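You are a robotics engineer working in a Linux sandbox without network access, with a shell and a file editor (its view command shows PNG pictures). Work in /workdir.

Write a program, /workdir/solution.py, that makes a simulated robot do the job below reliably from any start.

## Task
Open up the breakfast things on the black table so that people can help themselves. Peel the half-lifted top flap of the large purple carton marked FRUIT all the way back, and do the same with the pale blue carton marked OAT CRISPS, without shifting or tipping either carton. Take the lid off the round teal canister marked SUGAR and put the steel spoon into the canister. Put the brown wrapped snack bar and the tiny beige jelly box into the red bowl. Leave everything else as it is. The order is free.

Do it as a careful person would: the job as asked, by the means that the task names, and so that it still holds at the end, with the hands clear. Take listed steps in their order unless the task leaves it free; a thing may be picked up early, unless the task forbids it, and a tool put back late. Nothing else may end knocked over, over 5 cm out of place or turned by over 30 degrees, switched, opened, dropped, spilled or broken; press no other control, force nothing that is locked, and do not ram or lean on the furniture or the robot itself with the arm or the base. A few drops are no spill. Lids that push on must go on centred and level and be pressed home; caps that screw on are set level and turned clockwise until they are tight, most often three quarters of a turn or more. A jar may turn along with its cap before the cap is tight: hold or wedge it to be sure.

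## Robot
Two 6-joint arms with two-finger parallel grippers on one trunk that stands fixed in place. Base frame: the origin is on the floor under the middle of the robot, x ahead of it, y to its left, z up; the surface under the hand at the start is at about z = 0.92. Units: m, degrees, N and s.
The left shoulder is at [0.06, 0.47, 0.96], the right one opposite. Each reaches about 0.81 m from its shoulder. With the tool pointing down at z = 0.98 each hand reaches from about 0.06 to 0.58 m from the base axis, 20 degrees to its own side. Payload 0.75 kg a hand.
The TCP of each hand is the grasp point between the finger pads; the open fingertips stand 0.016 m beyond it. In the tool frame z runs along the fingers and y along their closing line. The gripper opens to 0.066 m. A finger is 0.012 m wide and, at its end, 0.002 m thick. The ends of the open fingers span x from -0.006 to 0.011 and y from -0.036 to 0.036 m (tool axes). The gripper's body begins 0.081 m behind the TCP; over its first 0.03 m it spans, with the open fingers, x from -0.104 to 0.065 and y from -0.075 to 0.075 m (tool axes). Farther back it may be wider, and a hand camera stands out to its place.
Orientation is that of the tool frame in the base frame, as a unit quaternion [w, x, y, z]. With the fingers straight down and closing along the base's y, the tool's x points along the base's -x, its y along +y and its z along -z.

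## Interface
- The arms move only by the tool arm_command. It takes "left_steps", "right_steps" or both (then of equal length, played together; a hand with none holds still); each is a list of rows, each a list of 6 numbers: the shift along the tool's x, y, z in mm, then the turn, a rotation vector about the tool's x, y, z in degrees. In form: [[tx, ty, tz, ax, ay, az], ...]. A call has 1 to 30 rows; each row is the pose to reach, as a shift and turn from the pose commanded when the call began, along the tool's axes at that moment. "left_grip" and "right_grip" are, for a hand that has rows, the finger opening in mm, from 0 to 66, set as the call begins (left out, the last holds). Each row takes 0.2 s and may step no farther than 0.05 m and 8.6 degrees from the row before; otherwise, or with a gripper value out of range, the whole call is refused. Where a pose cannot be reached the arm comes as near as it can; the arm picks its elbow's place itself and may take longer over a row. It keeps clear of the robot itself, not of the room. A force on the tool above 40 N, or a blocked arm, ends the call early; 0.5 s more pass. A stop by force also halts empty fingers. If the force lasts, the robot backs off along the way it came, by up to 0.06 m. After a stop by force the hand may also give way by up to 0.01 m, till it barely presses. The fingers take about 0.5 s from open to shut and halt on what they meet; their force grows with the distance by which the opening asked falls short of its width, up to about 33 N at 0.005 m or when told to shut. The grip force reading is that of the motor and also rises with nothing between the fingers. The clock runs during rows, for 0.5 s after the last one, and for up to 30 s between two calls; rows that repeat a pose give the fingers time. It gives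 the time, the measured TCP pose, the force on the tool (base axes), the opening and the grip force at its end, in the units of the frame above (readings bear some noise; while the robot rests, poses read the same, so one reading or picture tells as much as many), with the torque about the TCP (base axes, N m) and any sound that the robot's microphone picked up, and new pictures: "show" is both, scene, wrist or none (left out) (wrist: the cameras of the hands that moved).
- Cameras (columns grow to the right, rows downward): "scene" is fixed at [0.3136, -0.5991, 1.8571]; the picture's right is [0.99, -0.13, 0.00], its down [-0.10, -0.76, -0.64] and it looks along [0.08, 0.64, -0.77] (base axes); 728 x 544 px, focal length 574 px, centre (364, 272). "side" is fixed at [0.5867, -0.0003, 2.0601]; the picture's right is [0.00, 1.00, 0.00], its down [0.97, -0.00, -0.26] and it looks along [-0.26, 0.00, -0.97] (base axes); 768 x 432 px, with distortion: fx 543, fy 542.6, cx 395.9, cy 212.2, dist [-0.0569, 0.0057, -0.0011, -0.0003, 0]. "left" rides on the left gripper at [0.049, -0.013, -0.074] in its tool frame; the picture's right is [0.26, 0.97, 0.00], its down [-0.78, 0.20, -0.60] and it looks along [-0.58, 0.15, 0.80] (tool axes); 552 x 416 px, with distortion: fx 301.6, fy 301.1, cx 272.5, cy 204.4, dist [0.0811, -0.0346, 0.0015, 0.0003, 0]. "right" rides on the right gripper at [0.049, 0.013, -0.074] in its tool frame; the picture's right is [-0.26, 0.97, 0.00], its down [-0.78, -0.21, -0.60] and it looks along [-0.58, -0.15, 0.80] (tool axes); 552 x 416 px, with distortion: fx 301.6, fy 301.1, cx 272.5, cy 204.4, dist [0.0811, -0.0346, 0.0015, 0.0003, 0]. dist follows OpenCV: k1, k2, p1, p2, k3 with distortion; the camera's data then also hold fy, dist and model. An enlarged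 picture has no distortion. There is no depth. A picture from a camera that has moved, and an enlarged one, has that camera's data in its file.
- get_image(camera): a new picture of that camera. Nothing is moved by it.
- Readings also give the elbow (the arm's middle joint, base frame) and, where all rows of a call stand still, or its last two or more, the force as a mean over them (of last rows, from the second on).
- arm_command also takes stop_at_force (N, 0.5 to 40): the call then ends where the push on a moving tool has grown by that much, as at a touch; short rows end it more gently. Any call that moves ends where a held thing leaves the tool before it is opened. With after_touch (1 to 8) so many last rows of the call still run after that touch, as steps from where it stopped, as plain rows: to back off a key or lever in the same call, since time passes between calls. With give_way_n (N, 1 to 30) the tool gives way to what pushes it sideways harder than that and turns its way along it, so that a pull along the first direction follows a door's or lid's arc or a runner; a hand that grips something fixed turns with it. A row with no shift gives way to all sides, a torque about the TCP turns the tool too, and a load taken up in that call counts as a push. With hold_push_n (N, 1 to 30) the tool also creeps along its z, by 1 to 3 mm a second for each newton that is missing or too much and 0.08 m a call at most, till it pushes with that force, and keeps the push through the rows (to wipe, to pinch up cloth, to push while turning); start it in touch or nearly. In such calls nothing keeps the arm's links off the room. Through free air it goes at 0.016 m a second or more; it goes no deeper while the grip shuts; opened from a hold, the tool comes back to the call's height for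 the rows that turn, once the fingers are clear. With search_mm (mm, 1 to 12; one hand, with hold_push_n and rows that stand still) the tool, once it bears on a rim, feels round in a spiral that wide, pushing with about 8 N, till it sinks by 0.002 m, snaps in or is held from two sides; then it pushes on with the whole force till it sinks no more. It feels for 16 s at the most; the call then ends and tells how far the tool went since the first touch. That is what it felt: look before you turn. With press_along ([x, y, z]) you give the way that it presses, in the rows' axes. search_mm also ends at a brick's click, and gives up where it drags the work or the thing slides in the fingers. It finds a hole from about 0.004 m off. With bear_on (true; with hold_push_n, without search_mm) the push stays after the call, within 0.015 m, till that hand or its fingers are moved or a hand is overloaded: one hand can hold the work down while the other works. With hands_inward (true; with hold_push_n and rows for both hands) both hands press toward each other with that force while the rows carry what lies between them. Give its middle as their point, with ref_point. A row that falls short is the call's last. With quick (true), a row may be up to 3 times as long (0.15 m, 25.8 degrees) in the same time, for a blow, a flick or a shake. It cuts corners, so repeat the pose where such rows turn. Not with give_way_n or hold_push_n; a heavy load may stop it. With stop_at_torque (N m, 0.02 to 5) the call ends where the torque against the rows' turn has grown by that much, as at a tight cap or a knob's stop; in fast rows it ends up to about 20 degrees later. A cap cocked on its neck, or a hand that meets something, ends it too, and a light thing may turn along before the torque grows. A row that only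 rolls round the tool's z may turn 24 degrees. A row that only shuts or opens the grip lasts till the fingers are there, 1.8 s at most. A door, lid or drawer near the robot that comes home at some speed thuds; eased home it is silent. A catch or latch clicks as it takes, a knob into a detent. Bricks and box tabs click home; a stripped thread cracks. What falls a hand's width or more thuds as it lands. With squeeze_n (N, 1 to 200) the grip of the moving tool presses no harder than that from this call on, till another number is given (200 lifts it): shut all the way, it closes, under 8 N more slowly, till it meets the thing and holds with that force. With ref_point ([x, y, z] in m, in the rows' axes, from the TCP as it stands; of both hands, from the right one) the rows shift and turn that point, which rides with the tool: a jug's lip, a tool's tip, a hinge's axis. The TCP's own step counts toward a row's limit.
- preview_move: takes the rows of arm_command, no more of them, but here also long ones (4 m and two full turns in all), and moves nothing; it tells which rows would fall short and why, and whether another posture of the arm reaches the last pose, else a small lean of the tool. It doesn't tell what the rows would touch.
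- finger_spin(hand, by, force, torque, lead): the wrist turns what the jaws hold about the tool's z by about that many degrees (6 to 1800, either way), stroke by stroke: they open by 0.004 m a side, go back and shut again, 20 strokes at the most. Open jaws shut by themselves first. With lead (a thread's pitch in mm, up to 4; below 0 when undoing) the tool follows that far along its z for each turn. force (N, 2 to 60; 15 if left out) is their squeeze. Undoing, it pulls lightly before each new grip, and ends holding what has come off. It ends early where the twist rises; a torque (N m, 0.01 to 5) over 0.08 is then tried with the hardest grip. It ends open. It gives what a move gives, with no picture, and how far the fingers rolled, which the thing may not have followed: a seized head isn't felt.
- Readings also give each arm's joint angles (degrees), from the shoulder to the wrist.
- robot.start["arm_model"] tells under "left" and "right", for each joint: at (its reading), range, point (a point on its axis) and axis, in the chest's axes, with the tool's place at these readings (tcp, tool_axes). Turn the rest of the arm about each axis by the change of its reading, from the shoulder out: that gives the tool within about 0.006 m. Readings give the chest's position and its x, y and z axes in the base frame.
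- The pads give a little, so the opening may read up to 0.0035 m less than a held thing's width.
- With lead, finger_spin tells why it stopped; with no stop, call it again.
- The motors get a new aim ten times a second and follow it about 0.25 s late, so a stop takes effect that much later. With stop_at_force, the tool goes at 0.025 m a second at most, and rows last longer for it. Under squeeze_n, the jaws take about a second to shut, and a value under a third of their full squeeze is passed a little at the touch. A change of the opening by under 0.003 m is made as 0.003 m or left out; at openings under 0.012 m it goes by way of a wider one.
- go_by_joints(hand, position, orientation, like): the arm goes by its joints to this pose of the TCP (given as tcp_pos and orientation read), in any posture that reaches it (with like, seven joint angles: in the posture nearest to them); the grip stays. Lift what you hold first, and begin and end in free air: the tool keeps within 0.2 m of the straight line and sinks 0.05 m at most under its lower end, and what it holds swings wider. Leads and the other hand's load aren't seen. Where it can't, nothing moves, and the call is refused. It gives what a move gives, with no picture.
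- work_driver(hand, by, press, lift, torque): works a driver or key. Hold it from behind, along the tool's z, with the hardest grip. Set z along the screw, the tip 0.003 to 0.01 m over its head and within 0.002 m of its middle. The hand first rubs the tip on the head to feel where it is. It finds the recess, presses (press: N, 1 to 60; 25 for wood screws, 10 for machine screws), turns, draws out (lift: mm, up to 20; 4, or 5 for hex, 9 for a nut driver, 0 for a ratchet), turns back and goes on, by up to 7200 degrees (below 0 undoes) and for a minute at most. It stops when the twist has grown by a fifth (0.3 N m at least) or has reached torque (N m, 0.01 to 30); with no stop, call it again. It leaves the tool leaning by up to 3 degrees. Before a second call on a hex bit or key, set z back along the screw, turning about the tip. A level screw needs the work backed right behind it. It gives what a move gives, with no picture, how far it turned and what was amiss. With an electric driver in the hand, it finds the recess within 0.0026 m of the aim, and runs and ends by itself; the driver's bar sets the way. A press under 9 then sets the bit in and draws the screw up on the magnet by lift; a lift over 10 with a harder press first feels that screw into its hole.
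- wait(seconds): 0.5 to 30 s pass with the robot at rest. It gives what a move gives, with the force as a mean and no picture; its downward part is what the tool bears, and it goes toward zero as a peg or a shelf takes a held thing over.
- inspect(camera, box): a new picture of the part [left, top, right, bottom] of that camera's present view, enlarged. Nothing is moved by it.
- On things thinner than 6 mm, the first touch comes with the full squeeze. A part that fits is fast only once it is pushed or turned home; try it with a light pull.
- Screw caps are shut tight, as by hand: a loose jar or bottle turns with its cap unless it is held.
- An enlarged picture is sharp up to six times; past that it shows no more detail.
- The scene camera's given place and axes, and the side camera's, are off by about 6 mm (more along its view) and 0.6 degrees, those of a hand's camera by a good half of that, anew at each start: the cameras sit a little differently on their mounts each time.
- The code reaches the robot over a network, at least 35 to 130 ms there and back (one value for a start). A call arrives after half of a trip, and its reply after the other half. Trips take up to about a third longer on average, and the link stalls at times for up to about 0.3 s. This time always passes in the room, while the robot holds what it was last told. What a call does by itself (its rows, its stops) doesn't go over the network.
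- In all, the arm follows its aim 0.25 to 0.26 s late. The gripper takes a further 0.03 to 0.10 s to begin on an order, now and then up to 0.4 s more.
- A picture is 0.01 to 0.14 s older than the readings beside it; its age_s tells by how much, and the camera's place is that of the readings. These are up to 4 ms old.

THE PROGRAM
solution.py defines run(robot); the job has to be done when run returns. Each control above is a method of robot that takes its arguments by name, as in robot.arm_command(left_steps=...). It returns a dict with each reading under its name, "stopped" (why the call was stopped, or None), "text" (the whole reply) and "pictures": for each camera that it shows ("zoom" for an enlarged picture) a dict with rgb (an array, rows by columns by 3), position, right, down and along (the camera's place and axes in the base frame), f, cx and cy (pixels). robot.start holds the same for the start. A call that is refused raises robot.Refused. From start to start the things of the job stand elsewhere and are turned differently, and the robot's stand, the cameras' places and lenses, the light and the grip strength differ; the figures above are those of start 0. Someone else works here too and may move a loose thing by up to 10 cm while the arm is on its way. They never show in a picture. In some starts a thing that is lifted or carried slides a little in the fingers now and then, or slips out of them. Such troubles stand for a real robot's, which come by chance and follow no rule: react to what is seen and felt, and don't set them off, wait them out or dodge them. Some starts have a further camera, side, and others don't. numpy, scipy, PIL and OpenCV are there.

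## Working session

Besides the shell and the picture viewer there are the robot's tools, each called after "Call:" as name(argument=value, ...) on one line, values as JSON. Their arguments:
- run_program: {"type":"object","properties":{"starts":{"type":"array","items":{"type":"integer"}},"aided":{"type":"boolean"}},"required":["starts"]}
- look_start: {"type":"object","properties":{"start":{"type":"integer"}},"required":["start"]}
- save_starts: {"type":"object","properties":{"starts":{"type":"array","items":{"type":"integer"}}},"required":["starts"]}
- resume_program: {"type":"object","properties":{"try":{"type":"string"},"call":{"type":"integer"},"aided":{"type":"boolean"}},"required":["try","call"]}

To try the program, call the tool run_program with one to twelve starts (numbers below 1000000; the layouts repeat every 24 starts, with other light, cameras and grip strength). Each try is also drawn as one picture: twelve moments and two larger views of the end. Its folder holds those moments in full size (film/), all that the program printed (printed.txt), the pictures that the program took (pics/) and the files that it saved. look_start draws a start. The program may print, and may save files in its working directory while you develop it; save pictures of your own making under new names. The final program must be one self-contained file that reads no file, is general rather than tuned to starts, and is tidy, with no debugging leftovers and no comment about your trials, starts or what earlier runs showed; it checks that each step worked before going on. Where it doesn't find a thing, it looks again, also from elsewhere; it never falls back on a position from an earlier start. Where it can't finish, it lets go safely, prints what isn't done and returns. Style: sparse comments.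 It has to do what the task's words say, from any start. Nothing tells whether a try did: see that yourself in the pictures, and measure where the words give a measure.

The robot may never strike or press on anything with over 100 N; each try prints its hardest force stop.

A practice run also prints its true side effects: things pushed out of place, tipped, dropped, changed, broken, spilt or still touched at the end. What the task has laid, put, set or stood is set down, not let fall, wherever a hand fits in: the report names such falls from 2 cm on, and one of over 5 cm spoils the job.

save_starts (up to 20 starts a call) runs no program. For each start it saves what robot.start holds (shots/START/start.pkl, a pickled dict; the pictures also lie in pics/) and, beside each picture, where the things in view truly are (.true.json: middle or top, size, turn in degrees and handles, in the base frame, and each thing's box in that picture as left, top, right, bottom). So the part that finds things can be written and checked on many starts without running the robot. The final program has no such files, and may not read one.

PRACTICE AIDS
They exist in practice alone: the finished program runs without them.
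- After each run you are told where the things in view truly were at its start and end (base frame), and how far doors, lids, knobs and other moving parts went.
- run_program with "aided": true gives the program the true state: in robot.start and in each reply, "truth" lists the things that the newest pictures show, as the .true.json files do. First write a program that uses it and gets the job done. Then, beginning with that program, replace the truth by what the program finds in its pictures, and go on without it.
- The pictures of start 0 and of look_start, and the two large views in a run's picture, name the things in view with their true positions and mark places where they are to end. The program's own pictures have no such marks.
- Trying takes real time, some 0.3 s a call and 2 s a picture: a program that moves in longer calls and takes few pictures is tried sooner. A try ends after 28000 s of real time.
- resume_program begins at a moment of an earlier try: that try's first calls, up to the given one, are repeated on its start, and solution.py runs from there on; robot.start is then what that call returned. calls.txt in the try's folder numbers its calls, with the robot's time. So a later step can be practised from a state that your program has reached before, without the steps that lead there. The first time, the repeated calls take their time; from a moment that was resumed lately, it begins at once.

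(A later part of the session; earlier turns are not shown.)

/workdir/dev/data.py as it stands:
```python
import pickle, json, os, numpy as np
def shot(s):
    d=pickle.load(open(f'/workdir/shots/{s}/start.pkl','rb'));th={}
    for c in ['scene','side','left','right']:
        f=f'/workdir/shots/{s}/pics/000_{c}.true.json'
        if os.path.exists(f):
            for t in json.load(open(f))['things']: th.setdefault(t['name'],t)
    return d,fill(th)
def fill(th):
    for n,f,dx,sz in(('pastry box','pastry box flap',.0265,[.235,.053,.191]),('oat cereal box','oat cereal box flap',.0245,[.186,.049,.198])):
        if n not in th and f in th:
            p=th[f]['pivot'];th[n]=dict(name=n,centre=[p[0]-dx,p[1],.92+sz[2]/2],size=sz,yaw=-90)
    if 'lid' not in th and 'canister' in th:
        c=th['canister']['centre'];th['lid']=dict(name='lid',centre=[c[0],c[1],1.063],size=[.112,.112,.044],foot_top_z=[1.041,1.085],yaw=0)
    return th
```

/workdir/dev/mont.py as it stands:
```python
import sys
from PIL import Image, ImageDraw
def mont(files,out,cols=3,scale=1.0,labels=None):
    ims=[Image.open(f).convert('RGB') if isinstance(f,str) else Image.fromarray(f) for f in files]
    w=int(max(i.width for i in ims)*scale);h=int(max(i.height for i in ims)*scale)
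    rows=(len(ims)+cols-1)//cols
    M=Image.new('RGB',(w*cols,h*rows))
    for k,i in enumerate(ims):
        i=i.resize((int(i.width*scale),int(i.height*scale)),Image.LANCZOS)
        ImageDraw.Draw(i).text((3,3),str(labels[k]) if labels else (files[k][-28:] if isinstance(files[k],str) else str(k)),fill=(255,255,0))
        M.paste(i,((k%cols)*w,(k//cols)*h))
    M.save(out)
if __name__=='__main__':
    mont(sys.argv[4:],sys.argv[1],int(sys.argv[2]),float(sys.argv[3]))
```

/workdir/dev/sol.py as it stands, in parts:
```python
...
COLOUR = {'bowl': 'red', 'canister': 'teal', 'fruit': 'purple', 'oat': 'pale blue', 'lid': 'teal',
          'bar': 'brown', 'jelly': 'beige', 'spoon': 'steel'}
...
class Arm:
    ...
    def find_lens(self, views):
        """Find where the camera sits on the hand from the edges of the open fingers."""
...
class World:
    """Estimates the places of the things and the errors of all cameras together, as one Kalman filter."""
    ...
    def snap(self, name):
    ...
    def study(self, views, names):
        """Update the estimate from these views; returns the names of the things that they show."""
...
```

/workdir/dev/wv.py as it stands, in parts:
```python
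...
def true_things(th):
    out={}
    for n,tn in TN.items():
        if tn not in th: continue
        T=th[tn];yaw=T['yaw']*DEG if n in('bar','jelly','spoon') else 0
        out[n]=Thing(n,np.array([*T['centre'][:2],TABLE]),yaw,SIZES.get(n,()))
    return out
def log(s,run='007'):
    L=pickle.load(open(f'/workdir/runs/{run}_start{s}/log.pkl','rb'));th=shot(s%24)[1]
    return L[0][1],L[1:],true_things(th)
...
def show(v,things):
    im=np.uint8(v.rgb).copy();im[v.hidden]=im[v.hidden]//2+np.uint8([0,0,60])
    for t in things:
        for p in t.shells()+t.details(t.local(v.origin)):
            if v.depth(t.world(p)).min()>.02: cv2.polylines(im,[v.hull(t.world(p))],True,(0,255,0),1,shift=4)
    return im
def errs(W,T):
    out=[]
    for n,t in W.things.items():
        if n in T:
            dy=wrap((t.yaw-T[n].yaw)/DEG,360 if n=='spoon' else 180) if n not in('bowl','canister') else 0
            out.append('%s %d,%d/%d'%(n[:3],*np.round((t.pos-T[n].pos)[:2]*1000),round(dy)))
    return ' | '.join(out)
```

Call:
run_program(starts=[25,27,28,30,32,34,36,39,41,43,45,46], aided=true)

```text
start 25: the program ran to its end; ended at 21 s after 16 calls; force stops 0; side effects: pastry box flap was not taken as far as it goes; oat box flap was not taken as far as it goes; picture: runs/008_start25/film.png
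truly, at the start (base frame, m): pastry box flap middle [0.552, 0.216, 1.13], turned to 39.6 degrees (shut 0.0, open 170.0); oat cereal box flap middle [0.552, -0.034, 1.135], turned to 39.8 degrees (shut 0.0, open 170.0); canister middle [0.364, 0.15, 0.987], turned -11.0 degrees; spoon middle [0.357, 0.392, 0.929], turned -130.0 degrees; snack bar middle [0.37, -0.167, 0.931], turned -13.0 degrees; bowl middle [0.357, -0.012, 0.946], turned -86.0 degrees; jelly box middle [0.434, -0.291, 0.945], turned 28.0 degrees; raisin box middle [0.347, -0.688, 0.987], turned 0.0 degrees; can of soup middle [0.478, -0.69, 0.975], turned -70.0 degrees; lid middle [0.364, 0.15, 1.063], turned -11.0 degrees; pastry pack middle [0.539, 0.27, 0.994], turned -90.0 degrees; sponge middle [0.57, -0.395, 0.936]; shortbread box middle [0.583, -0.575, 0.957], turned -87.0 degrees; pastry pack middle [0.561, 0.27, 0.994], turned -90.0 degrees; camera power brick middle [0.595, 0.485, 0.935], turned -90.0 degrees; rice cake box middle [0.365, -0.816, 1.005], turned -96.0 degrees
truly, at the end (base frame, m): pastry box flap middle [0.552, 0.216, 1.13], turned to 39.6 degrees (shut 0.0, open 170.0); oat cereal box flap middle [0.552, -0.034, 1.135], turned to 39.8 degrees (shut 0.0, open 170.0); canister middle [0.364, 0.15, 0.987], turned -11.0 degrees; spoon middle [0.357, 0.392, 0.929], turned -130.0 degrees; snack bar middle [0.37, -0.167, 0.931], turned -13.0 degrees; bowl middle [0.357, -0.012, 0.946], turned -86.0 degrees; jelly box middle [0.434, -0.291, 0.945], turned 28.0 degrees; raisin box middle [0.347, -0.688, 0.987], turned 0.0 degrees; can of soup middle [0.478, -0.69, 0.975], turned -70.0 degrees; lid middle [0.364, 0.15, 1.063], turned -11.0 degrees; pastry pack middle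 [0.539, 0.27, 0.994], turned -90.0 degrees; sponge middle [0.57, -0.395, 0.936]; shortbread box middle [0.583, -0.575, 0.957], turned -87.0 degrees; pastry pack middle [0.561, 0.27, 0.994], turned -90.0 degrees; camera power brick middle [0.595, 0.485, 0.935], turned -90.0 degrees; rice cake box middle [0.365, -0.816, 1.005], turned -96.0 degrees
truly, parts that move: pastry box flap turns from 0 (shut) to 170 (open) degrees: 39.6 at the start, 39.6 to 39.6 on the way, 39.6 at the end; oat cereal box flap turns from 0 (shut) to 170 (open) degrees: 39.8 at the start, 39.8 to 39.8 on the way, 39.8 at the end; right table drawer slides from 0 (shut) to 330 (open) mm: 0 at the start, 0 to 0 on the way, 0 at the end

start 27: the program ran to its end; ended at 20 s after 16 calls; force stops 0; side effects: pastry box flap was not taken as far as it goes; oat box flap was not taken as far as it goes; picture: runs/008_start27/film.png
truly, at the start (base frame, m): pastry box flap middle [0.552, 0.194, 1.13], turned to 39.6 degrees (shut 0.0, open 170.0); oat cereal box flap middle [0.552, -0.056, 1.135], turned to 39.8 degrees (shut 0.0, open 170.0); canister middle [0.417, 0.153, 0.987], turned 3.0 degrees; spoon middle [0.401, 0.288, 0.929], turned 4.0 degrees; snack bar middle [0.314, -0.204, 0.931], turned -140.0 degrees; bowl middle [0.384, -0.049, 0.946], turned 166.0 degrees; jelly box middle [0.606, -0.251, 0.945], turned 79.0 degrees; sponge middle [0.57, -0.495, 0.936]; lid middle [0.417, 0.153, 1.063], turned 3.0 degrees; raisin box middle [0.347, -0.788, 0.987], turned 0.0 degrees; pastry pack middle [0.539, 0.248, 0.994], turned -90.0 degrees; camera power brick middle [0.595, 0.385, 0.935], turned -90.0 degrees; pastry pack middle [0.561, 0.248, 0.994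], turned -90.0 degrees; shortbread box middle [0.583, -0.675, 0.957], turned -87.0 degrees; pastry box middle [0.55, 0.194, 1.015], turned -90.0 degrees; can of soup middle [0.478, -0.79, 0.975], turned -70.0 degrees
truly, at the end (base frame, m): pastry box flap middle [0.552, 0.194, 1.13], turned to 39.6 degrees (shut 0.0, open 170.0); oat cereal box flap middle [0.552, -0.056, 1.135], turned to 39.8 degrees (shut 0.0, open 170.0); canister middle [0.417, 0.153, 0.987], turned 3.0 degrees; spoon middle [0.401, 0.288, 0.929], turned 4.0 degrees; snack bar middle [0.314, -0.204, 0.931], turned -140.0 degrees; bowl middle [0.384, -0.049, 0.946], turned 166.0 degrees; jelly box middle [0.606, -0.251, 0.945], turned 79.0 degrees; sponge middle [0.57, -0.495, 0.936]; lid middle [0.417, 0.153, 1.063], turned 3.0 degrees; pastry pack middle [0.539, 0.248, 0.994], turned -90.0 degrees; raisin box middle [0.347, -0.788, 0.987], turned 0.0 degrees; camera power brick middle [0.595, 0.385, 0.935], turned -90.0 degrees; pastry pack middle [0.561, 0.248, 0.994], turned -90.0 degrees; shortbread box middle [0.583, -0.675, 0.957], turned -87.0 degrees; pastry box middle [0.55, 0.194, 1.015], turned -90.0 degrees; can of soup middle [0.478, -0.79, 0.975], turned -70.0 degrees
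truly, parts that move: pastry box flap turns from 0 (shut) to 170 (open) degrees: 39.6 at the start, 39.6 to 39.6 on the way, 39.6 at the end; oat cereal box flap turns from 0 (shut) to 170 (open) degrees: 39.8 at the start, 39.8 to 39.8 on the way, 39.8 at the end; right table drawer slides from 0 (shut) to 330 (open) mm: 0 at the start, 0 to 0 on the way, 0 at the end

start 28: the program ran to its end; ended at 20 s after 16 calls; force stops 0; side effects: pastry box flap was not taken as far as it goes; oat box flap was not taken as far as it goes; picture: runs/008_start28/film.png
truly, at the start (base frame, m): pastry box flap middle [0.552, 0.202, 1.13], turned to 39.6 degrees (shut 0.0, open 170.0); oat cereal box flap middle [0.552, -0.048, 1.135], turned to 39.8 degrees (shut 0.0, open 170.0); canister middle [0.371, 0.13, 0.987], turned -159.0 degrees; spoon middle [0.351, 0.26, 0.929], turned 11.0 degrees; snack bar middle [0.295, -0.18, 0.931], turned 99.0 degrees; bowl middle [0.431, -0.075, 0.946], turned 4.0 degrees; jelly box middle [0.38, -0.25, 0.945], turned -80.0 degrees; sponge middle [0.57, -0.495, 0.936]; pastry pack middle [0.539, 0.256, 0.994], turned -90.0 degrees; lid middle [0.371, 0.13, 1.063], turned -159.0 degrees; raisin box middle [0.347, -0.788, 0.987], turned 0.0 degrees; pastry pack middle [0.561, 0.256, 0.994], turned -90.0 degrees; camera power brick middle [0.595, 0.385, 0.935], turned -90.0 degrees; pastry box middle [0.55, 0.202, 1.015], turned -90.0 degrees; shortbread box middle [0.583, -0.675, 0.957], turned -87.0 degrees; can of soup middle [0.478, -0.79, 0.975], turned -70.0 degrees
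truly, at the end (base frame, m): pastry box flap middle [0.552, 0.202, 1.13], turned to 39.6 degrees (shut 0.0, open 170.0); oat cereal box flap middle [0.552, -0.048, 1.135], turned to 39.8 degrees (shut 0.0, open 170.0); canister middle [0.371, 0.13, 0.987], turned -159.0 degrees; spoon middle [0.351, 0.26, 0.929], turned 11.0 degrees; snack bar middle [0.295, -0.18, 0.931], turned 99.0 degrees; bowl middle [0.431, -0.075, 0.946], turned 4.0 degrees; jelly box middle [0.38, -0.25, 0.945], turned -80.0 degrees; sponge middle [0.57, -0.495, 0.936]; pastry pack middle [0.539, 0.256, 0.994], turned -90.0 degrees; lid middle [0.371, 0.13, 1.063], turned -159.0 degrees; raisin box middle [0.347, -0.788, 0.987], turned 0.0 degrees; pastry pack middle [0.561, 0.256, 0.994], turned -90.0 degrees; camera power brick middle [0.595, 0.385, 0.935], turned -90.0 degrees; pastry box middle [0.55, 0.202, 1.015], turned -90.0 degrees; shortbread box middle [0.583, -0.675, 0.957], turned -87.0 degrees; can of soup middle [0.478, -0.79, 0.975], turned -70.0 degrees
truly, parts that move: pastry box flap turns from 0 (shut) to 170 (open) degrees: 39.6 at the start, 39.6 to 39.6 on the way, 39.6 at the end; oat cereal box flap turns from 0 (shut) to 170 (open) degrees: 39.8 at the start, 39.8 to 39.8 on the way, 39.8 at the end; right table drawer slides from 0 (shut) to 330 (open) mm: 0 at the start, 0 to 0 on the way, 0 at the end

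start 30: the program ran to its end; ended at 21 s after 16 calls; force stops 0; side effects: pastry box flap was not taken as far as it goes; oat box flap was not taken as far as it goes; picture: runs/008_start30/film.png
truly, at the start (base frame, m): pastry box flap middle [0.602, 0.112, 1.13], turned to 39.6 degrees (shut 0.0, open 170.0); oat cereal box flap middle [0.602, -0.138, 1.135], turned to 39.8 degrees (shut 0.0, open 170.0); canister middle [0.393, 0.056, 0.987], turned -163.0 degrees; spoon middle [0.4, 0.245, 0.929], turned -5.0 degrees; snack bar middle [0.422, -0.39, 0.931], turned -94.0 degrees; bowl middle [0.432, -0.122, 0.946], turned -75.0 degrees; jelly box middle [0.418, -0.27, 0.945], turned 13.0 degrees; raisin box middle [0.397, -0.688, 0.987], turned 0.0 degrees; can of soup middle [0.528, -0.69, 0.975], turned -70.0 degrees; rice cake box middle [0.415, -0.816, 1.005], turned -96.0 degrees; sponge middle [0.62, -0.395, 0.936]; shortbread box middle [0.633, -0.575, 0.957], turned -87.0 degrees; camera power brick middle [0.645, 0.485, 0.935], turned -90.0 degrees; right table drawer middle [0.475, -0.48, 0.781], slid to 0.0 (shut 0.0, open 0.33); lid middle [0.393, 0.056, 1.063], turned -163.0 degrees; camera mains cord middle [0.466, 0.574, 0.761]
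truly, at the end (base frame, m): pastry box flap middle [0.602, 0.112, 1.13], turned to 39.6 degrees (shut 0.0, open 170.0); oat cereal box flap middle [0.602, -0.138, 1.135], turned to 39.8 degrees (shut 0.0, open 170.0); canister middle [0.393, 0.056, 0.987], turned -163.0 degrees; spoon middle [0.4, 0.245, 0.929], turned -5.0 degrees; snack bar middle [0.422, -0.39, 0.931], turned -94.0 degrees; bowl middle [0.432, -0.122, 0.946], turned -75.0 degrees; jelly box middle [0.418, -0.27, 0.945], turned 13.0 degrees; raisin box middle [0.397, -0.688, 0.987], turned 0.0 degrees; can of soup middle [0.528, -0.69, 0.975], turned -70.0 degrees; sponge middle [0.62, -0.395, 0.936]; rice cake box middle [0.415, -0.816, 1.005], turned -96.0 degrees; shortbread box middle [0.633, -0.575, 0.957], turned -87.0 degrees; camera power brick middle [0.645, 0.485, 0.935], turned -90.0 degrees; right table drawer middle [0.475, -0.48, 0.781], slid to 0.0 (shut 0.0, open 0.33); lid middle [0.393, 0.056, 1.063], turned -163.0 degrees; camera mains cord middle [0.466, 0.574, 0.761]
truly, parts that move: pastry box flap turns from 0 (shut) to 170 (open) degrees: 39.6 at the start, 39.6 to 39.6 on the way, 39.6 at the end; oat cereal box flap turns from 0 (shut) to 170 (open) degrees: 39.8 at the start, 39.8 to 39.8 on the way, 39.8 at the end; right table drawer slides from 0 (shut) to 330 (open) mm: 0 at the start, 0 to 0 on the way, 0 at the end

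start 32: the program ran to its end; ended at 20 s after 16 calls; force stops 0; side effects: pastry box flap was not taken as far as it goes; oat box flap was not taken as far as it goes; picture: runs/008_start32/film.png
truly, at the start (base frame, m): pastry box flap middle [0.552, 0.064, 1.13], turned to 39.6 degrees (shut 0.0, open 170.0); oat cereal box flap middle [0.552, -0.186, 1.135], turned to 39.8 degrees (shut 0.0, open 170.0); canister middle [0.435, 0.001, 0.987], turned 7.0 degrees; spoon middle [0.353, 0.143, 0.929], turned -179.0 degrees; snack bar middle [0.38, -0.296, 0.931], turned 0.0 degrees; bowl middle [0.352, -0.185, 0.946], turned 7.0 degrees; jelly box middle [0.41, -0.389, 0.945], turned 82.0 degrees; raisin box middle [0.347, -0.688, 0.987], turned 0.0 degrees; can of soup middle [0.478, -0.69, 0.975], turned -70.0 degrees; sponge middle [0.57, -0.395, 0.936]; shortbread box middle [0.583, -0.575, 0.957], turned -87.0 degrees; camera power brick middle [0.595, 0.485, 0.935], turned -90.0 degrees; rice cake box middle [0.365, -0.816, 1.005], turned -96.0 degrees; right table drawer middle [0.425, -0.48, 0.781], slid to 0.0 (shut 0.0, open 0.33); oat cereal box middle [0.55, -0.186, 1.019], turned -90.0 degrees; camera mains cord middle [0.416, 0.574, 0.761]
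truly, at the end (base frame, m): pastry box flap middle [0.552, 0.064, 1.13], turned to 39.6 degrees (shut 0.0, open 170.0); oat cereal box flap middle [0.552, -0.186, 1.135], turned to 39.8 degrees (shut 0.0, open 170.0); canister middle [0.435, 0.001, 0.987], turned 7.0 degrees; spoon middle [0.353, 0.143, 0.929], turned -179.0 degrees; snack bar middle [0.38, -0.296, 0.931], turned 0.0 degrees; bowl middle [0.352, -0.185, 0.946], turned 7.0 degrees; jelly box middle [0.41, -0.389, 0.945], turned 82.0 degrees; raisin box middle [0.347, -0.688, 0.987], turned 0.0 degrees; can of soup middle [0.478, -0.69, 0.975], turned -70.0 degrees; sponge middle [0.57, -0.395, 0.936]; shortbread box middle [0.583, -0.575, 0.957], turned -87.0 degrees; camera power brick middle [0.595, 0.485, 0.935], turned -90.0 degrees; right table drawer middle [0.425, -0.48, 0.781], slid to 0.0 (shut 0.0, open 0.33); oat cereal box middle [0.55, -0.186, 1.019], turned -90.0 degrees; camera mains cord middle [0.416, 0.574, 0.761]
truly, parts that move: pastry box flap turns from 0 (shut) to 170 (open) degrees: 39.6 at the start, 39.6 to 39.6 on the way, 39.6 at the end; oat cereal box flap turns from 0 (shut) to 170 (open) degrees: 39.8 at the start, 39.8 to 39.8 on the way, 39.8 at the end; right table drawer slides from 0 (shut) to 330 (open) mm: 0 at the start, 0 to 0 on the way, 0 at the end

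start 34: the program ran to its end; ended at 20 s after 16 calls; force stops 0; side effects: pastry box flap was not taken as far as it goes; oat box flap was not taken as far as it goes; picture: runs/008_start34/film.png
truly, at the start (base frame, m): pastry box flap middle [0.552, 0.099, 1.13], turned to 39.6 degrees (shut 0.0, open 170.0); oat cereal box flap middle [0.552, -0.151, 1.135], turned to 39.8 degrees (shut 0.0, open 170.0); canister middle [0.362, 0.041, 0.987], turned 130.0 degrees; spoon middle [0.342, 0.276, 0.929], turned 158.0 degrees; snack bar middle [0.378, -0.337, 0.931], turned -118.0 degrees; bowl middle [0.362, -0.144, 0.946], turned 98.0 degrees; jelly box middle [0.6, -0.306, 0.945], turned -18.0 degrees; raisin box middle [0.347, -0.688, 0.987], turned 0.0 degrees; can of soup middle [0.478, -0.69, 0.975], turned -70.0 degrees; sponge middle [0.57, -0.395, 0.936]; shortbread box middle [0.583, -0.575, 0.957], turned -87.0 degrees; camera power brick middle [0.595, 0.485, 0.935], turned -90.0 degrees; rice cake box middle [0.365, -0.816, 1.005], turned -96.0 degrees; right table drawer middle [0.425, -0.48, 0.781], slid to 0.0 (shut 0.0, open 0.33); camera mains cord middle [0.416, 0.574, 0.761]; oat cereal box middle [0.55, -0.151, 1.019], turned -90.0 degrees
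truly, at the end (base frame, m): pastry box flap middle [0.552, 0.099, 1.13], turned to 39.6 degrees (shut 0.0, open 170.0); oat cereal box flap middle [0.552, -0.151, 1.135], turned to 39.8 degrees (shut 0.0, open 170.0); canister middle [0.362, 0.041, 0.987], turned 130.0 degrees; spoon middle [0.342, 0.276, 0.929], turned 158.0 degrees; snack bar middle [0.378, -0.337, 0.931], turned -118.0 degrees; bowl middle [0.362, -0.144, 0.946], turned 98.0 degrees; jelly box middle [0.6, -0.306, 0.945], turned -18.0 degrees; raisin box middle [0.347, -0.688, 0.987], turned 0.0 degrees; can of soup middle [0.478, -0.69, 0.975], turned -70.0 degrees; sponge middle [0.57, -0.395, 0.936]; shortbread box middle [0.583, -0.575, 0.957], turned -87.0 degrees; camera power brick middle [0.595, 0.485, 0.935], turned -90.0 degrees; rice cake box middle [0.365, -0.816, 1.005], turned -96.0 degrees; right table drawer middle [0.425, -0.48, 0.781], slid to 0.0 (shut 0.0, open 0.33); camera mains cord middle [0.416, 0.574, 0.761]; oat cereal box middle [0.55, -0.151, 1.019], turned -90.0 degrees
truly, parts that move: pastry box flap turns from 0 (shut) to 170 (open) degrees: 39.6 at the start, 39.6 to 39.6 on the way, 39.6 at the end; oat cereal box flap turns from 0 (shut) to 170 (open) degrees: 39.8 at the start, 39.8 to 39.8 on the way, 39.8 at the end; right table drawer slides from 0 (shut) to 330 (open) mm: 0 at the start, 0 to 0 on the way, 0 at the end

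start 36: the program ran to its end; ended at 21 s after 16 calls; force stops 0; side effects: pastry box flap was not taken as far as it goes; oat box flap was not taken as far as it goes; picture: runs/008_start36/film.png
truly, at the start (base frame, m): pastry box flap middle [0.569, 0.13, 1.13], turned to 39.6 degrees (shut 0.0, open 170.0); oat cereal box flap middle [0.569, -0.12, 1.135], turned to 39.8 degrees (shut 0.0, open 170.0); canister middle [0.369, 0.059, 0.987], turned -79.0 degrees; spoon middle [0.379, 0.319, 0.929], turned -115.0 degrees; snack bar middle [0.382, -0.261, 0.931], turned -106.0 degrees; bowl middle [0.381, -0.096, 0.946], turned 94.0 degrees; jelly box middle [0.49, -0.304, 0.945], turned -10.0 degrees; raisin box middle [0.397, -0.738, 0.987], turned 0.0 degrees; sponge middle [0.62, -0.445, 0.936]; can of soup middle [0.528, -0.74, 0.975], turned -70.0 degrees; camera power brick middle [0.645, 0.435, 0.935], turned -90.0 degrees; pastry pack middle [0.556, 0.184, 0.994], turned -90.0 degrees; shortbread box middle [0.633, -0.625, 0.957], turned -87.0 degrees; right table drawer middle [0.475, -0.53, 0.781], slid to 0.0 (shut 0.0, open 0.33); lid middle [0.369, 0.059, 1.063], turned -79.0 degrees; pastry pack middle [0.578, 0.184, 0.994], turned -90.0 degrees
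truly, at the end (base frame, m): pastry box flap middle [0.569, 0.13, 1.13], turned to 39.6 degrees (shut 0.0, open 170.0); oat cereal box flap middle [0.569, -0.12, 1.135], turned to 39.8 degrees (shut 0.0, open 170.0); canister middle [0.369, 0.059, 0.987], turned -79.0 degrees; spoon middle [0.379, 0.319, 0.929], turned -115.0 degrees; snack bar middle [0.382, -0.261, 0.931], turned -106.0 degrees; bowl middle [0.381, -0.096, 0.946], turned 94.0 degrees; jelly box middle [0.49, -0.304, 0.945], turned -10.0 degrees; raisin box middle [0.397, -0.738, 0.987], turned 0.0 degrees; sponge middle [0.62, -0.445, 0.936]; can of soup middle [0.528, -0.74, 0.975], turned -70.0 degrees; camera power brick middle [0.645, 0.435, 0.935], turned -90.0 degrees; pastry pack middle [0.556, 0.184, 0.994], turned -90.0 degrees; shortbread box middle [0.633, -0.625, 0.957], turned -87.0 degrees; right table drawer middle [0.475, -0.53, 0.781], slid to 0.0 (shut 0.0, open 0.33); lid middle [0.369, 0.059, 1.063], turned -79.0 degrees; pastry pack middle [0.578, 0.184, 0.994], turned -90.0 degrees
truly, parts that move: pastry box flap turns from 0 (shut) to 170 (open) degrees: 39.6 at the start, 39.6 to 39.6 on the way, 39.6 at the end; oat cereal box flap turns from 0 (shut) to 170 (open) degrees: 39.8 at the start, 39.8 to 39.8 on the way, 39.8 at the end; right table drawer slides from 0 (shut) to 330 (open) mm: 0 at the start, 0 to 0 on the way, 0 at the end

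start 39: the program ran to its end; ended at 21 s after 16 calls; force stops 0; side effects: pastry box flap was not taken as far as it goes; oat box flap was not taken as far as it goes; picture: runs/008_start39/film.png
truly, at the start (base frame, m): pastry box flap middle [0.552, 0.142, 1.13], turned to 39.6 degrees (shut 0.0, open 170.0); oat cereal box flap middle [0.552, -0.108, 1.135], turned to 39.8 degrees (shut 0.0, open 170.0); canister middle [0.331, 0.101, 0.987], turned 86.0 degrees; spoon middle [0.405, 0.287, 0.929], turned -170.0 degrees; snack bar middle [0.354, -0.209, 0.931], turned -158.0 degrees; bowl middle [0.394, -0.048, 0.946], turned -88.0 degrees; jelly box middle [0.354, -0.291, 0.945], turned 61.0 degrees; raisin box middle [0.347, -0.688, 0.987], turned 0.0 degrees; can of soup middle [0.478, -0.69, 0.975], turned -70.0 degrees; sponge middle [0.57, -0.395, 0.936]; shortbread box middle [0.583, -0.575, 0.957], turned -87.0 degrees; camera power brick middle [0.595, 0.485, 0.935], turned -90.0 degrees; lid middle [0.331, 0.101, 1.063], turned 86.0 degrees; rice cake box middle [0.365, -0.816, 1.005], turned -96.0 degrees; right table drawer middle [0.425, -0.48, 0.781], slid to 0.0 (shut 0.0, open 0.33); pastry pack middle [0.539, 0.196, 0.994], turned -90.0 degrees
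truly, at the end (base frame, m): pastry box flap middle [0.552, 0.142, 1.13], turned to 39.6 degrees (shut 0.0, open 170.0); oat cereal box flap middle [0.552, -0.108, 1.135], turned to 39.8 degrees (shut 0.0, open 170.0); canister middle [0.331, 0.101, 0.987], turned 86.0 degrees; spoon middle [0.405, 0.287, 0.929], turned -170.0 degrees; snack bar middle [0.354, -0.209, 0.931], turned -158.0 degrees; bowl middle [0.394, -0.048, 0.946], turned -88.0 degrees; jelly box middle [0.354, -0.291, 0.945], turned 61.0 degrees; raisin box middle [0.347, -0.688, 0.987], turned 0.0 degrees; can of soup middle [0.478, -0.69, 0.975], turned -70.0 degrees; sponge middle [0.57, -0.395, 0.936]; shortbread box middle [0.583, -0.575, 0.957], turned -87.0 degrees; camera power brick middle [0.595, 0.485, 0.935], turned -90.0 degrees; lid middle [0.331, 0.101, 1.063], turned 86.0 degrees; rice cake box middle [0.365, -0.816, 1.005], turned -96.0 degrees; right table drawer middle [0.425, -0.48, 0.781], slid to 0.0 (shut 0.0, open 0.33); pastry pack middle [0.539, 0.196, 0.994], turned -90.0 degrees
truly, parts that move: pastry box flap turns from 0 (shut) to 170 (open) degrees: 39.6 at the start, 39.6 to 39.6 on the way, 39.6 at the end; oat cereal box flap turns from 0 (shut) to 170 (open) degrees: 39.8 at the start, 39.8 to 39.8 on the way, 39.8 at the end; right table drawer slides from 0 (shut) to 330 (open) mm: 0 at the start, 0 to 0 on the way, 0 at the end

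start 41: the program ran to its end; ended at 20 s after 16 calls; force stops 0; side effects: pastry box flap was not taken as far as it goes; oat box flap was not taken as far as it goes; picture: runs/008_start41/film.png
truly, at the start (base frame, m): pastry box flap middle [0.572, 0.13, 1.13], turned to 39.6 degrees (shut 0.0, open 170.0); oat cereal box flap middle [0.572, -0.12, 1.135], turned to 39.8 degrees (shut 0.0, open 170.0); canister middle [0.45, 0.082, 0.987], turned 177.0 degrees; spoon middle [0.399, 0.253, 0.929], turned 39.0 degrees; snack bar middle [0.372, -0.253, 0.931], turned 160.0 degrees; bowl middle [0.41, -0.09, 0.946], turned -90.0 degrees; jelly box middle [0.592, -0.272, 0.945], turned -64.0 degrees; raisin box middle [0.397, -0.738, 0.987], turned 0.0 degrees; sponge middle [0.62, -0.445, 0.936]; can of soup middle [0.528, -0.74, 0.975], turned -70.0 degrees; camera power brick middle [0.645, 0.435, 0.935], turned -90.0 degrees; pastry pack middle [0.559, 0.184, 0.994], turned -90.0 degrees; shortbread box middle [0.633, -0.625, 0.957], turned -87.0 degrees; right table drawer middle [0.475, -0.53, 0.781], slid to 0.0 (shut 0.0, open 0.33); lid middle [0.45, 0.082, 1.063], turned 177.0 degrees; camera mains cord middle [0.466, 0.524, 0.761]
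truly, at the end (base frame, m): pastry box flap middle [0.572, 0.13, 1.13], turned to 39.6 degrees (shut 0.0, open 170.0); oat cereal box flap middle [0.572, -0.12, 1.135], turned to 39.8 degrees (shut 0.0, open 170.0); canister middle [0.45, 0.082, 0.987], turned 177.0 degrees; spoon middle [0.399, 0.253, 0.929], turned 39.0 degrees; snack bar middle [0.372, -0.253, 0.931], turned 160.0 degrees; bowl middle [0.41, -0.09, 0.946], turned -90.0 degrees; jelly box middle [0.592, -0.272, 0.945], turned -64.0 degrees; raisin box middle [0.397, -0.738, 0.987], turned 0.0 degrees; sponge middle [0.62, -0.445, 0.936]; can of soup middle [0.528, -0.74, 0.975], turned -70.0 degrees; camera power brick middle [0.645, 0.435, 0.935], turned -90.0 degrees; pastry pack middle [0.559, 0.184, 0.994], turned -90.0 degrees; shortbread box middle [0.633, -0.625, 0.957], turned -87.0 degrees; right table drawer middle [0.475, -0.53, 0.781], slid to 0.0 (shut 0.0, open 0.33); lid middle [0.45, 0.082, 1.063], turned 177.0 degrees; camera mains cord middle [0.466, 0.524, 0.761]
truly, parts that move: pastry box flap turns from 0 (shut) to 170 (open) degrees: 39.6 at the start, 39.6 to 39.6 on the way, 39.6 at the end; oat cereal box flap turns from 0 (shut) to 170 (open) degrees: 39.8 at the start, 39.8 to 39.8 on the way, 39.8 at the end; right table drawer slides from 0 (shut) to 330 (open) mm: 0 at the start, 0 to 0 on the way, 0 at the end

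start 43: the program ran to its end; ended at 20 s after 16 calls; force stops 0; side effects: pastry box flap was not taken as far as it goes; oat box flap was not taken as far as it goes; picture: runs/008_start43/film.png
truly, at the start (base frame, m): pastry box flap middle [0.552, 0.14, 1.13], turned to 39.6 degrees (shut 0.0, open 170.0); oat cereal box flap middle [0.552, -0.11, 1.135], turned to 39.8 degrees (shut 0.0, open 170.0); canister middle [0.367, 0.075, 0.987], turned 75.0 degrees; spoon middle [0.446, 0.327, 0.929], turned 162.0 degrees; snack bar middle [0.425, -0.322, 0.931], turned -159.0 degrees; bowl middle [0.39, -0.08, 0.946], turned -90.0 degrees; jelly box middle [0.46, -0.2, 0.945], turned -119.0 degrees; raisin box middle [0.347, -0.588, 0.987], turned 0.0 degrees; can of soup middle [0.478, -0.59, 0.975], turned -70.0 degrees; rice cake box middle [0.365, -0.716, 1.005], turned -96.0 degrees; shortbread box middle [0.583, -0.475, 0.957], turned -87.0 degrees; camera power brick middle [0.595, 0.585, 0.935], turned -90.0 degrees; can of vegetables middle [0.52, -0.725, 0.961], turned -90.0 degrees; sponge middle [0.57, -0.295, 0.936]; pastry pack middle [0.539, 0.194, 0.994], turned -90.0 degrees; right table drawer middle [0.425, -0.38, 0.781], slid to 0.0 (shut 0.0, open 0.33)
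truly, at the end (base frame, m): pastry box flap middle [0.552, 0.14, 1.13], turned to 39.6 degrees (shut 0.0, open 170.0); oat cereal box flap middle [0.552, -0.11, 1.135], turned to 39.8 degrees (shut 0.0, open 170.0); canister middle [0.367, 0.075, 0.987], turned 75.0 degrees; spoon middle [0.446, 0.327, 0.929], turned 162.0 degrees; snack bar middle [0.425, -0.322, 0.931], turned -159.0 degrees; bowl middle [0.39, -0.08, 0.946], turned -90.0 degrees; jelly box middle [0.46, -0.2, 0.945], turned -119.0 degrees; raisin box middle [0.347, -0.588, 0.987], turned 0.0 degrees; can of soup middle [0.478, -0.59, 0.975], turned -70.0 degrees; rice cake box middle [0.365, -0.716, 1.005], turned -96.0 degrees; shortbread box middle [0.583, -0.475, 0.957], turned -87.0 degrees; sponge middle [0.57, -0.295, 0.936]; can of vegetables middle [0.52, -0.725, 0.961], turned -90.0 degrees; pastry pack middle [0.539, 0.194, 0.994], turned -90.0 degrees; right table drawer middle [0.425, -0.38, 0.781], slid to 0.0 (shut 0.0, open 0.33); pastry pack middle [0.561, 0.194, 0.994], turned -90.0 degrees
truly, parts that move: pastry box flap turns from 0 (shut) to 170 (open) degrees: 39.6 at the start, 39.6 to 39.6 on the way, 39.6 at the end; oat cereal box flap turns from 0 (shut) to 170 (open) degrees: 39.8 at the start, 39.8 to 39.8 on the way, 39.8 at the end; right table drawer slides from 0 (shut) to 330 (open) mm: 0 at the start, 0 to 0 on the way, 0 at the end; left table drawer slides from 0 (shut) to 330 (open) mm: 0 at the start, 0 to 0 on the way, 0 at the end

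start 45: the program ran to its end; ended at 20 s after 16 calls; force stops 0; side effects: pastry box flap was not taken as far as it goes; oat box flap was not taken as far as it goes; picture: runs/008_start45/film.png
truly, at the start (base frame, m): pastry box flap middle [0.602, 0.149, 1.13], turned to 39.6 degrees (shut 0.0, open 170.0); oat cereal box flap middle [0.602, -0.101, 1.135], turned to 39.8 degrees (shut 0.0, open 170.0); canister middle [0.385, 0.081, 0.987], turned 176.0 degrees; spoon middle [0.4, 0.25, 0.929], turned 153.0 degrees; snack bar middle [0.397, -0.324, 0.931], turned 137.0 degrees; bowl middle [0.446, -0.09, 0.946], turned -167.0 degrees; jelly box middle [0.671, -0.203, 0.945], turned 8.0 degrees; sponge middle [0.62, -0.545, 0.936]; lid middle [0.385, 0.081, 1.063], turned 176.0 degrees; raisin box middle [0.397, -0.838, 0.987], turned 0.0 degrees; pastry pack middle [0.589, 0.203, 0.994], turned -90.0 degrees; camera power brick middle [0.645, 0.335, 0.935], turned -90.0 degrees; camera mains cord middle [0.466, 0.424, 0.761]; right table drawer middle [0.475, -0.63, 0.781], slid to 0.0 (shut 0.0, open 0.33)
truly, at the end (base frame, m): pastry box flap middle [0.602, 0.149, 1.13], turned to 39.6 degrees (shut 0.0, open 170.0); oat cereal box flap middle [0.602, -0.101, 1.135], turned to 39.8 degrees (shut 0.0, open 170.0); canister middle [0.385, 0.081, 0.987], turned 176.0 degrees; spoon middle [0.4, 0.25, 0.929], turned 153.0 degrees; snack bar middle [0.397, -0.324, 0.931], turned 137.0 degrees; bowl middle [0.446, -0.09, 0.946], turned -167.0 degrees; jelly box middle [0.671, -0.203, 0.945], turned 8.0 degrees; sponge middle [0.62, -0.545, 0.936]; lid middle [0.385, 0.081, 1.063], turned 176.0 degrees; raisin box middle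 [0.397, -0.838, 0.987], turned 0.0 degrees; pastry pack middle [0.589, 0.203, 0.994], turned -90.0 degrees; camera mains cord middle [0.466, 0.424, 0.761]; camera power brick middle [0.645, 0.335, 0.935], turned -90.0 degrees; right table drawer middle [0.475, -0.63, 0.781], slid to 0.0 (shut 0.0, open 0.33)
truly, parts that move: pastry box flap turns from 0 (shut) to 170 (open) degrees: 39.6 at the start, 39.6 to 39.6 on the way, 39.6 at the end; oat cereal box flap turns from 0 (shut) to 170 (open) degrees: 39.8 at the start, 39.8 to 39.8 on the way, 39.8 at the end; right table drawer slides from 0 (shut) to 330 (open) mm: 0 at the start, 0 to 0 on the way, 0 at the end

start 46: the program ran to its end; ended at 20 s after 16 calls; force stops 0; side effects: pastry box flap was not taken as far as it goes; oat box flap was not taken as far as it goes; picture: runs/008_start46/film.png
truly, at the start (base frame, m): pastry box flap middle [0.552, 0.184, 1.13], turned to 39.6 degrees (shut 0.0, open 170.0); oat cereal box flap middle [0.552, -0.066, 1.135], turned to 39.8 degrees (shut 0.0, open 170.0); canister middle [0.442, 0.108, 0.987], turned -6.0 degrees; spoon middle [0.41, 0.274, 0.929], turned 46.0 degrees; snack bar middle [0.402, -0.305, 0.931], turned 38.0 degrees; bowl middle [0.426, -0.059, 0.946], turned -80.0 degrees; jelly box middle [0.5, -0.227, 0.945], turned -80.0 degrees; sponge middle [0.57, -0.495, 0.936]; raisin box middle [0.347, -0.788, 0.987], turned 0.0 degrees; pastry pack middle [0.539, 0.238, 0.994], turned -90.0 degrees; camera power brick middle [0.595, 0.385, 0.935], turned -90.0 degrees; pastry pack middle [0.561, 0.238, 0.994], turned -90.0 degrees; lid middle [0.442, 0.108, 1.063], turned -6.0 degrees; shortbread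 box middle [0.583, -0.675, 0.957], turned -87.0 degrees; can of soup middle [0.478, -0.79, 0.975], turned -70.0 degrees; pastry box middle [0.55, 0.184, 1.015], turned -90.0 degrees
truly, at the end (base frame, m): pastry box flap middle [0.552, 0.184, 1.13], turned to 39.6 degrees (shut 0.0, open 170.0); oat cereal box flap middle [0.552, -0.066, 1.135], turned to 39.8 degrees (shut 0.0, open 170.0); canister middle [0.442, 0.108, 0.987], turned -6.0 degrees; spoon middle [0.41, 0.274, 0.929], turned 46.0 degrees; snack bar middle [0.402, -0.305, 0.931], turned 38.0 degrees; bowl middle [0.426, -0.059, 0.946], turned -80.0 degrees; jelly box middle [0.5, -0.227, 0.945], turned -80.0 degrees; sponge middle [0.57, -0.495, 0.936]; raisin box middle [0.347, -0.788, 0.987], turned 0.0 degrees; pastry pack middle [0.539, 0.238, 0.994], turned -90.0 degrees; camera power brick middle [0.595, 0.385, 0.935], turned -90.0 degrees; pastry pack middle [0.561, 0.238, 0.994], turned -90.0 degrees; lid middle [0.442, 0.108, 1.063], turned -6.0 degrees; shortbread box middle [0.583, -0.675, 0.957], turned -87.0 degrees; pastry box middle [0.55, 0.184, 1.015], turned -90.0 degrees; can of soup middle [0.478, -0.79, 0.975], turned -70.0 degrees
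truly, parts that move: pastry box flap turns from 0 (shut) to 170 (open) degrees: 39.6 at the start, 39.6 to 39.6 on the way, 39.6 at the end; oat cereal box flap turns from 0 (shut) to 170 (open) degrees: 39.8 at the start, 39.8 to 39.8 on the way, 39.8 at the end; right table drawer slides from 0 (shut) to 330 (open) mm: 0 at the start, 0 to 0 on the way, 0 at the end
```

```bash
cd /workdir && cat > dev/t_survey.py <<'EOF'
from wv import *
import time,glob
class Fake:
    def get_image(s,camera): return dict(pictures={camera:s.pic})
def load(s):
    st,L=pickle.load(open(glob.glob(f'/workdir/runs/008_start{s}/log.pkl')[0],'rb'))
    r=Fake();r.start=st;W=World(r);views=[]
    for n,pic,arms,_ in L:
        r.pic=pic
        for h,(rd,op) in arms.items(): W.arms[h].read,W.arms[h].opening=rd,op
        views.append(W.snap(n))
    for h,a in W.arms.items(): a.find_lens([v for v in views if v.camera is a])
    return W,views,true_things(shot(s%24)[1])
S=[25, 27, 28, 30, 32, 34, 36, 39, 41, 43, 45, 46]
def one(s):
    W,views,T=load(s);t0=time.time()
    f=W.study(views,COLOUR.keys()-{'lid'})
    mont([show(v,W.things.values()) for v in views],f'view/s{s}.png',3,.75)
    return '%d%s %s t%.1f'%(s,'s'*('side' in W.fixed),errs(W,T),time.time()-t0)
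if __name__=='__main__':
    from multiprocessing import Pool
    cv2.setNumThreads(1)
    for o in Pool(2).map(one,[int(a) for a in sys.argv[1:]] or S): print(o)
EOF
OMP_NUM_THREADS=1 python3 dev/t_survey.py
```

```text
25s bow 4,-6/0 | can 2,-4/0 | fru 1,-5/0 | oat 1,-3/0 | bar 2,-2/0 | jel 2,-2/0 | spo 3,-4/0 t6.4
27s bow 3,0/0 | can 0,0/0 | fru -1,0/0 | oat 0,2/0 | bar 0,2/1 | spo 0,-1/0 t6.1
28s bow 1,-1/0 | can 2,-2/0 | fru 1,-3/0 | oat 1,-1/0 | bar 3,1/0 | jel 2,2/0 | spo 3,-3/-1 t6.3
30s bow 5,2/0 | can 4,0/0 | fru 2,0/0 | oat 3,2/0 | bar 3,4/0 | jel 3,3/0 | spo 4,-1/0 t6.1
32s bow 4,-1/0 | can 1,-1/0 | fru 0,-1/0 | oat 0,1/0 | bar 1,1/0 | jel 1,2/0 | spo -1,-1/0 t5.9
34s bow 5,2/0 | can 3,3/0 | fru 3,3/0 | oat 3,4/0 | bar 2,5/0 | jel 3,4/0 | spo 4,3/0 t5.7
36s bow 3,-1/0 | can 1,-1/0 | fru 0,-1/-1 | oat 0,0/0 | bar 0,1/0 | jel 0,1/-1 | spo 0,-1/1 t5.9
39s bow 8,-3/0 | can 4,-4/0 | fru 3,-3/0 | oat 4,-2/0 | bar 5,-1/0 | jel 5,-1/0 | spo 4,-3/0 t6.0
41s bow 6,2/0 | can 2,2/0 | fru 2,1/0 | oat 2,4/0 | bar 4,4/0 | jel 2,5/0 | spo 4,1/1 t6.2
43s bow 3,0/0 | can 1,-1/0 | fru 0,-1/0 | oat 0,1/0 | bar 0,2/0 | jel 0,1/0 | spo 1,-2/0 t6.0
45s bow -1,0/0 | can 1,0/0 | fru 0,-2/0 | oat -1,0/0 | bar 1,2/0 | jel -3,0/-1 | spo 2,-1/0 t6.0
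46s bow 3,0/0 | can 0,-1/0 | fru 0,-1/0 | oat 0,1/0 | bar 1,2/0 | jel 0,2/-1 | spo 1,-1/-1 t6.2
```

View /workdir/view/s27.png

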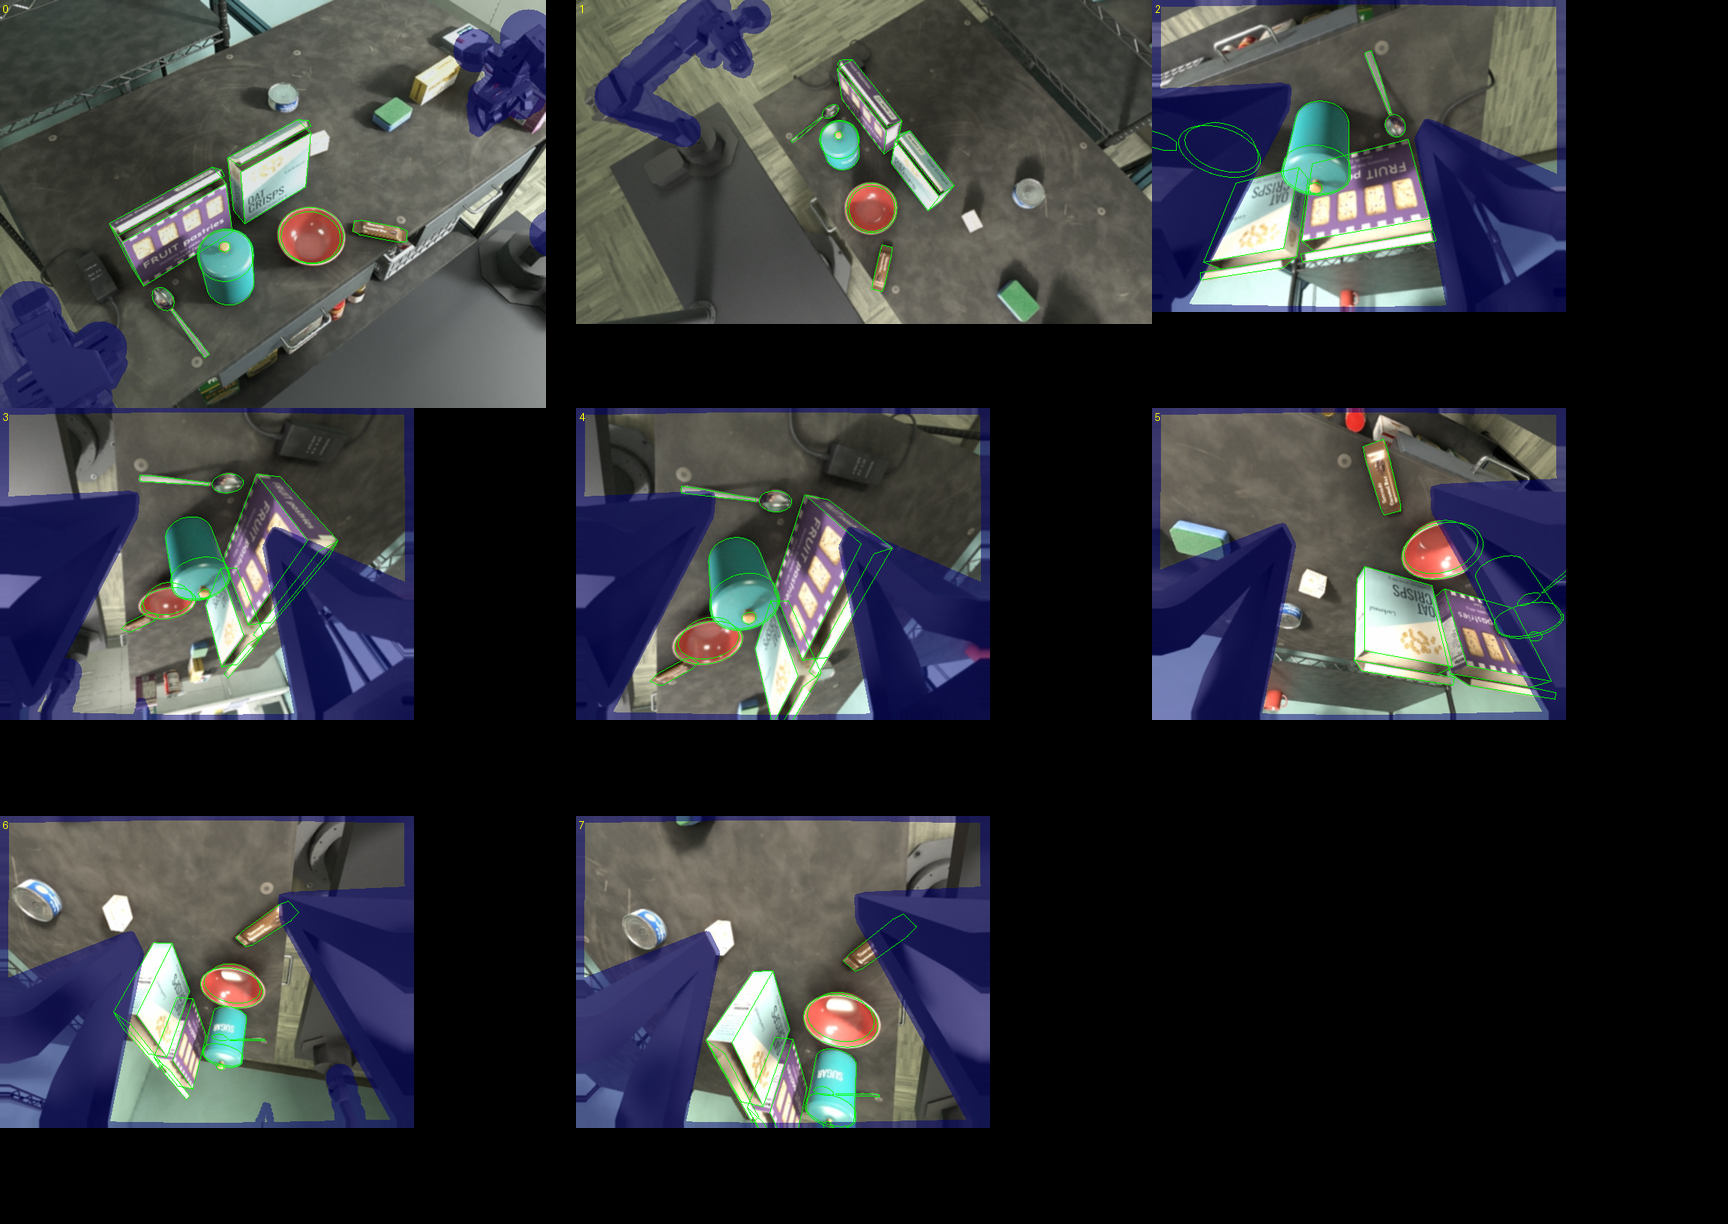

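```bash
cd /workdir && for s in $(seq 0 23); do ls shots/$s/pics | grep -c side.png | tr '\n' ' '; done; echo; ls runs/007_start*/pics | grep -c side
```

```text
1 1 1 1 1 1 1 1 1 1 1 1 1 1 1 1 1 1 1 1 1 1 1 1 
12
```

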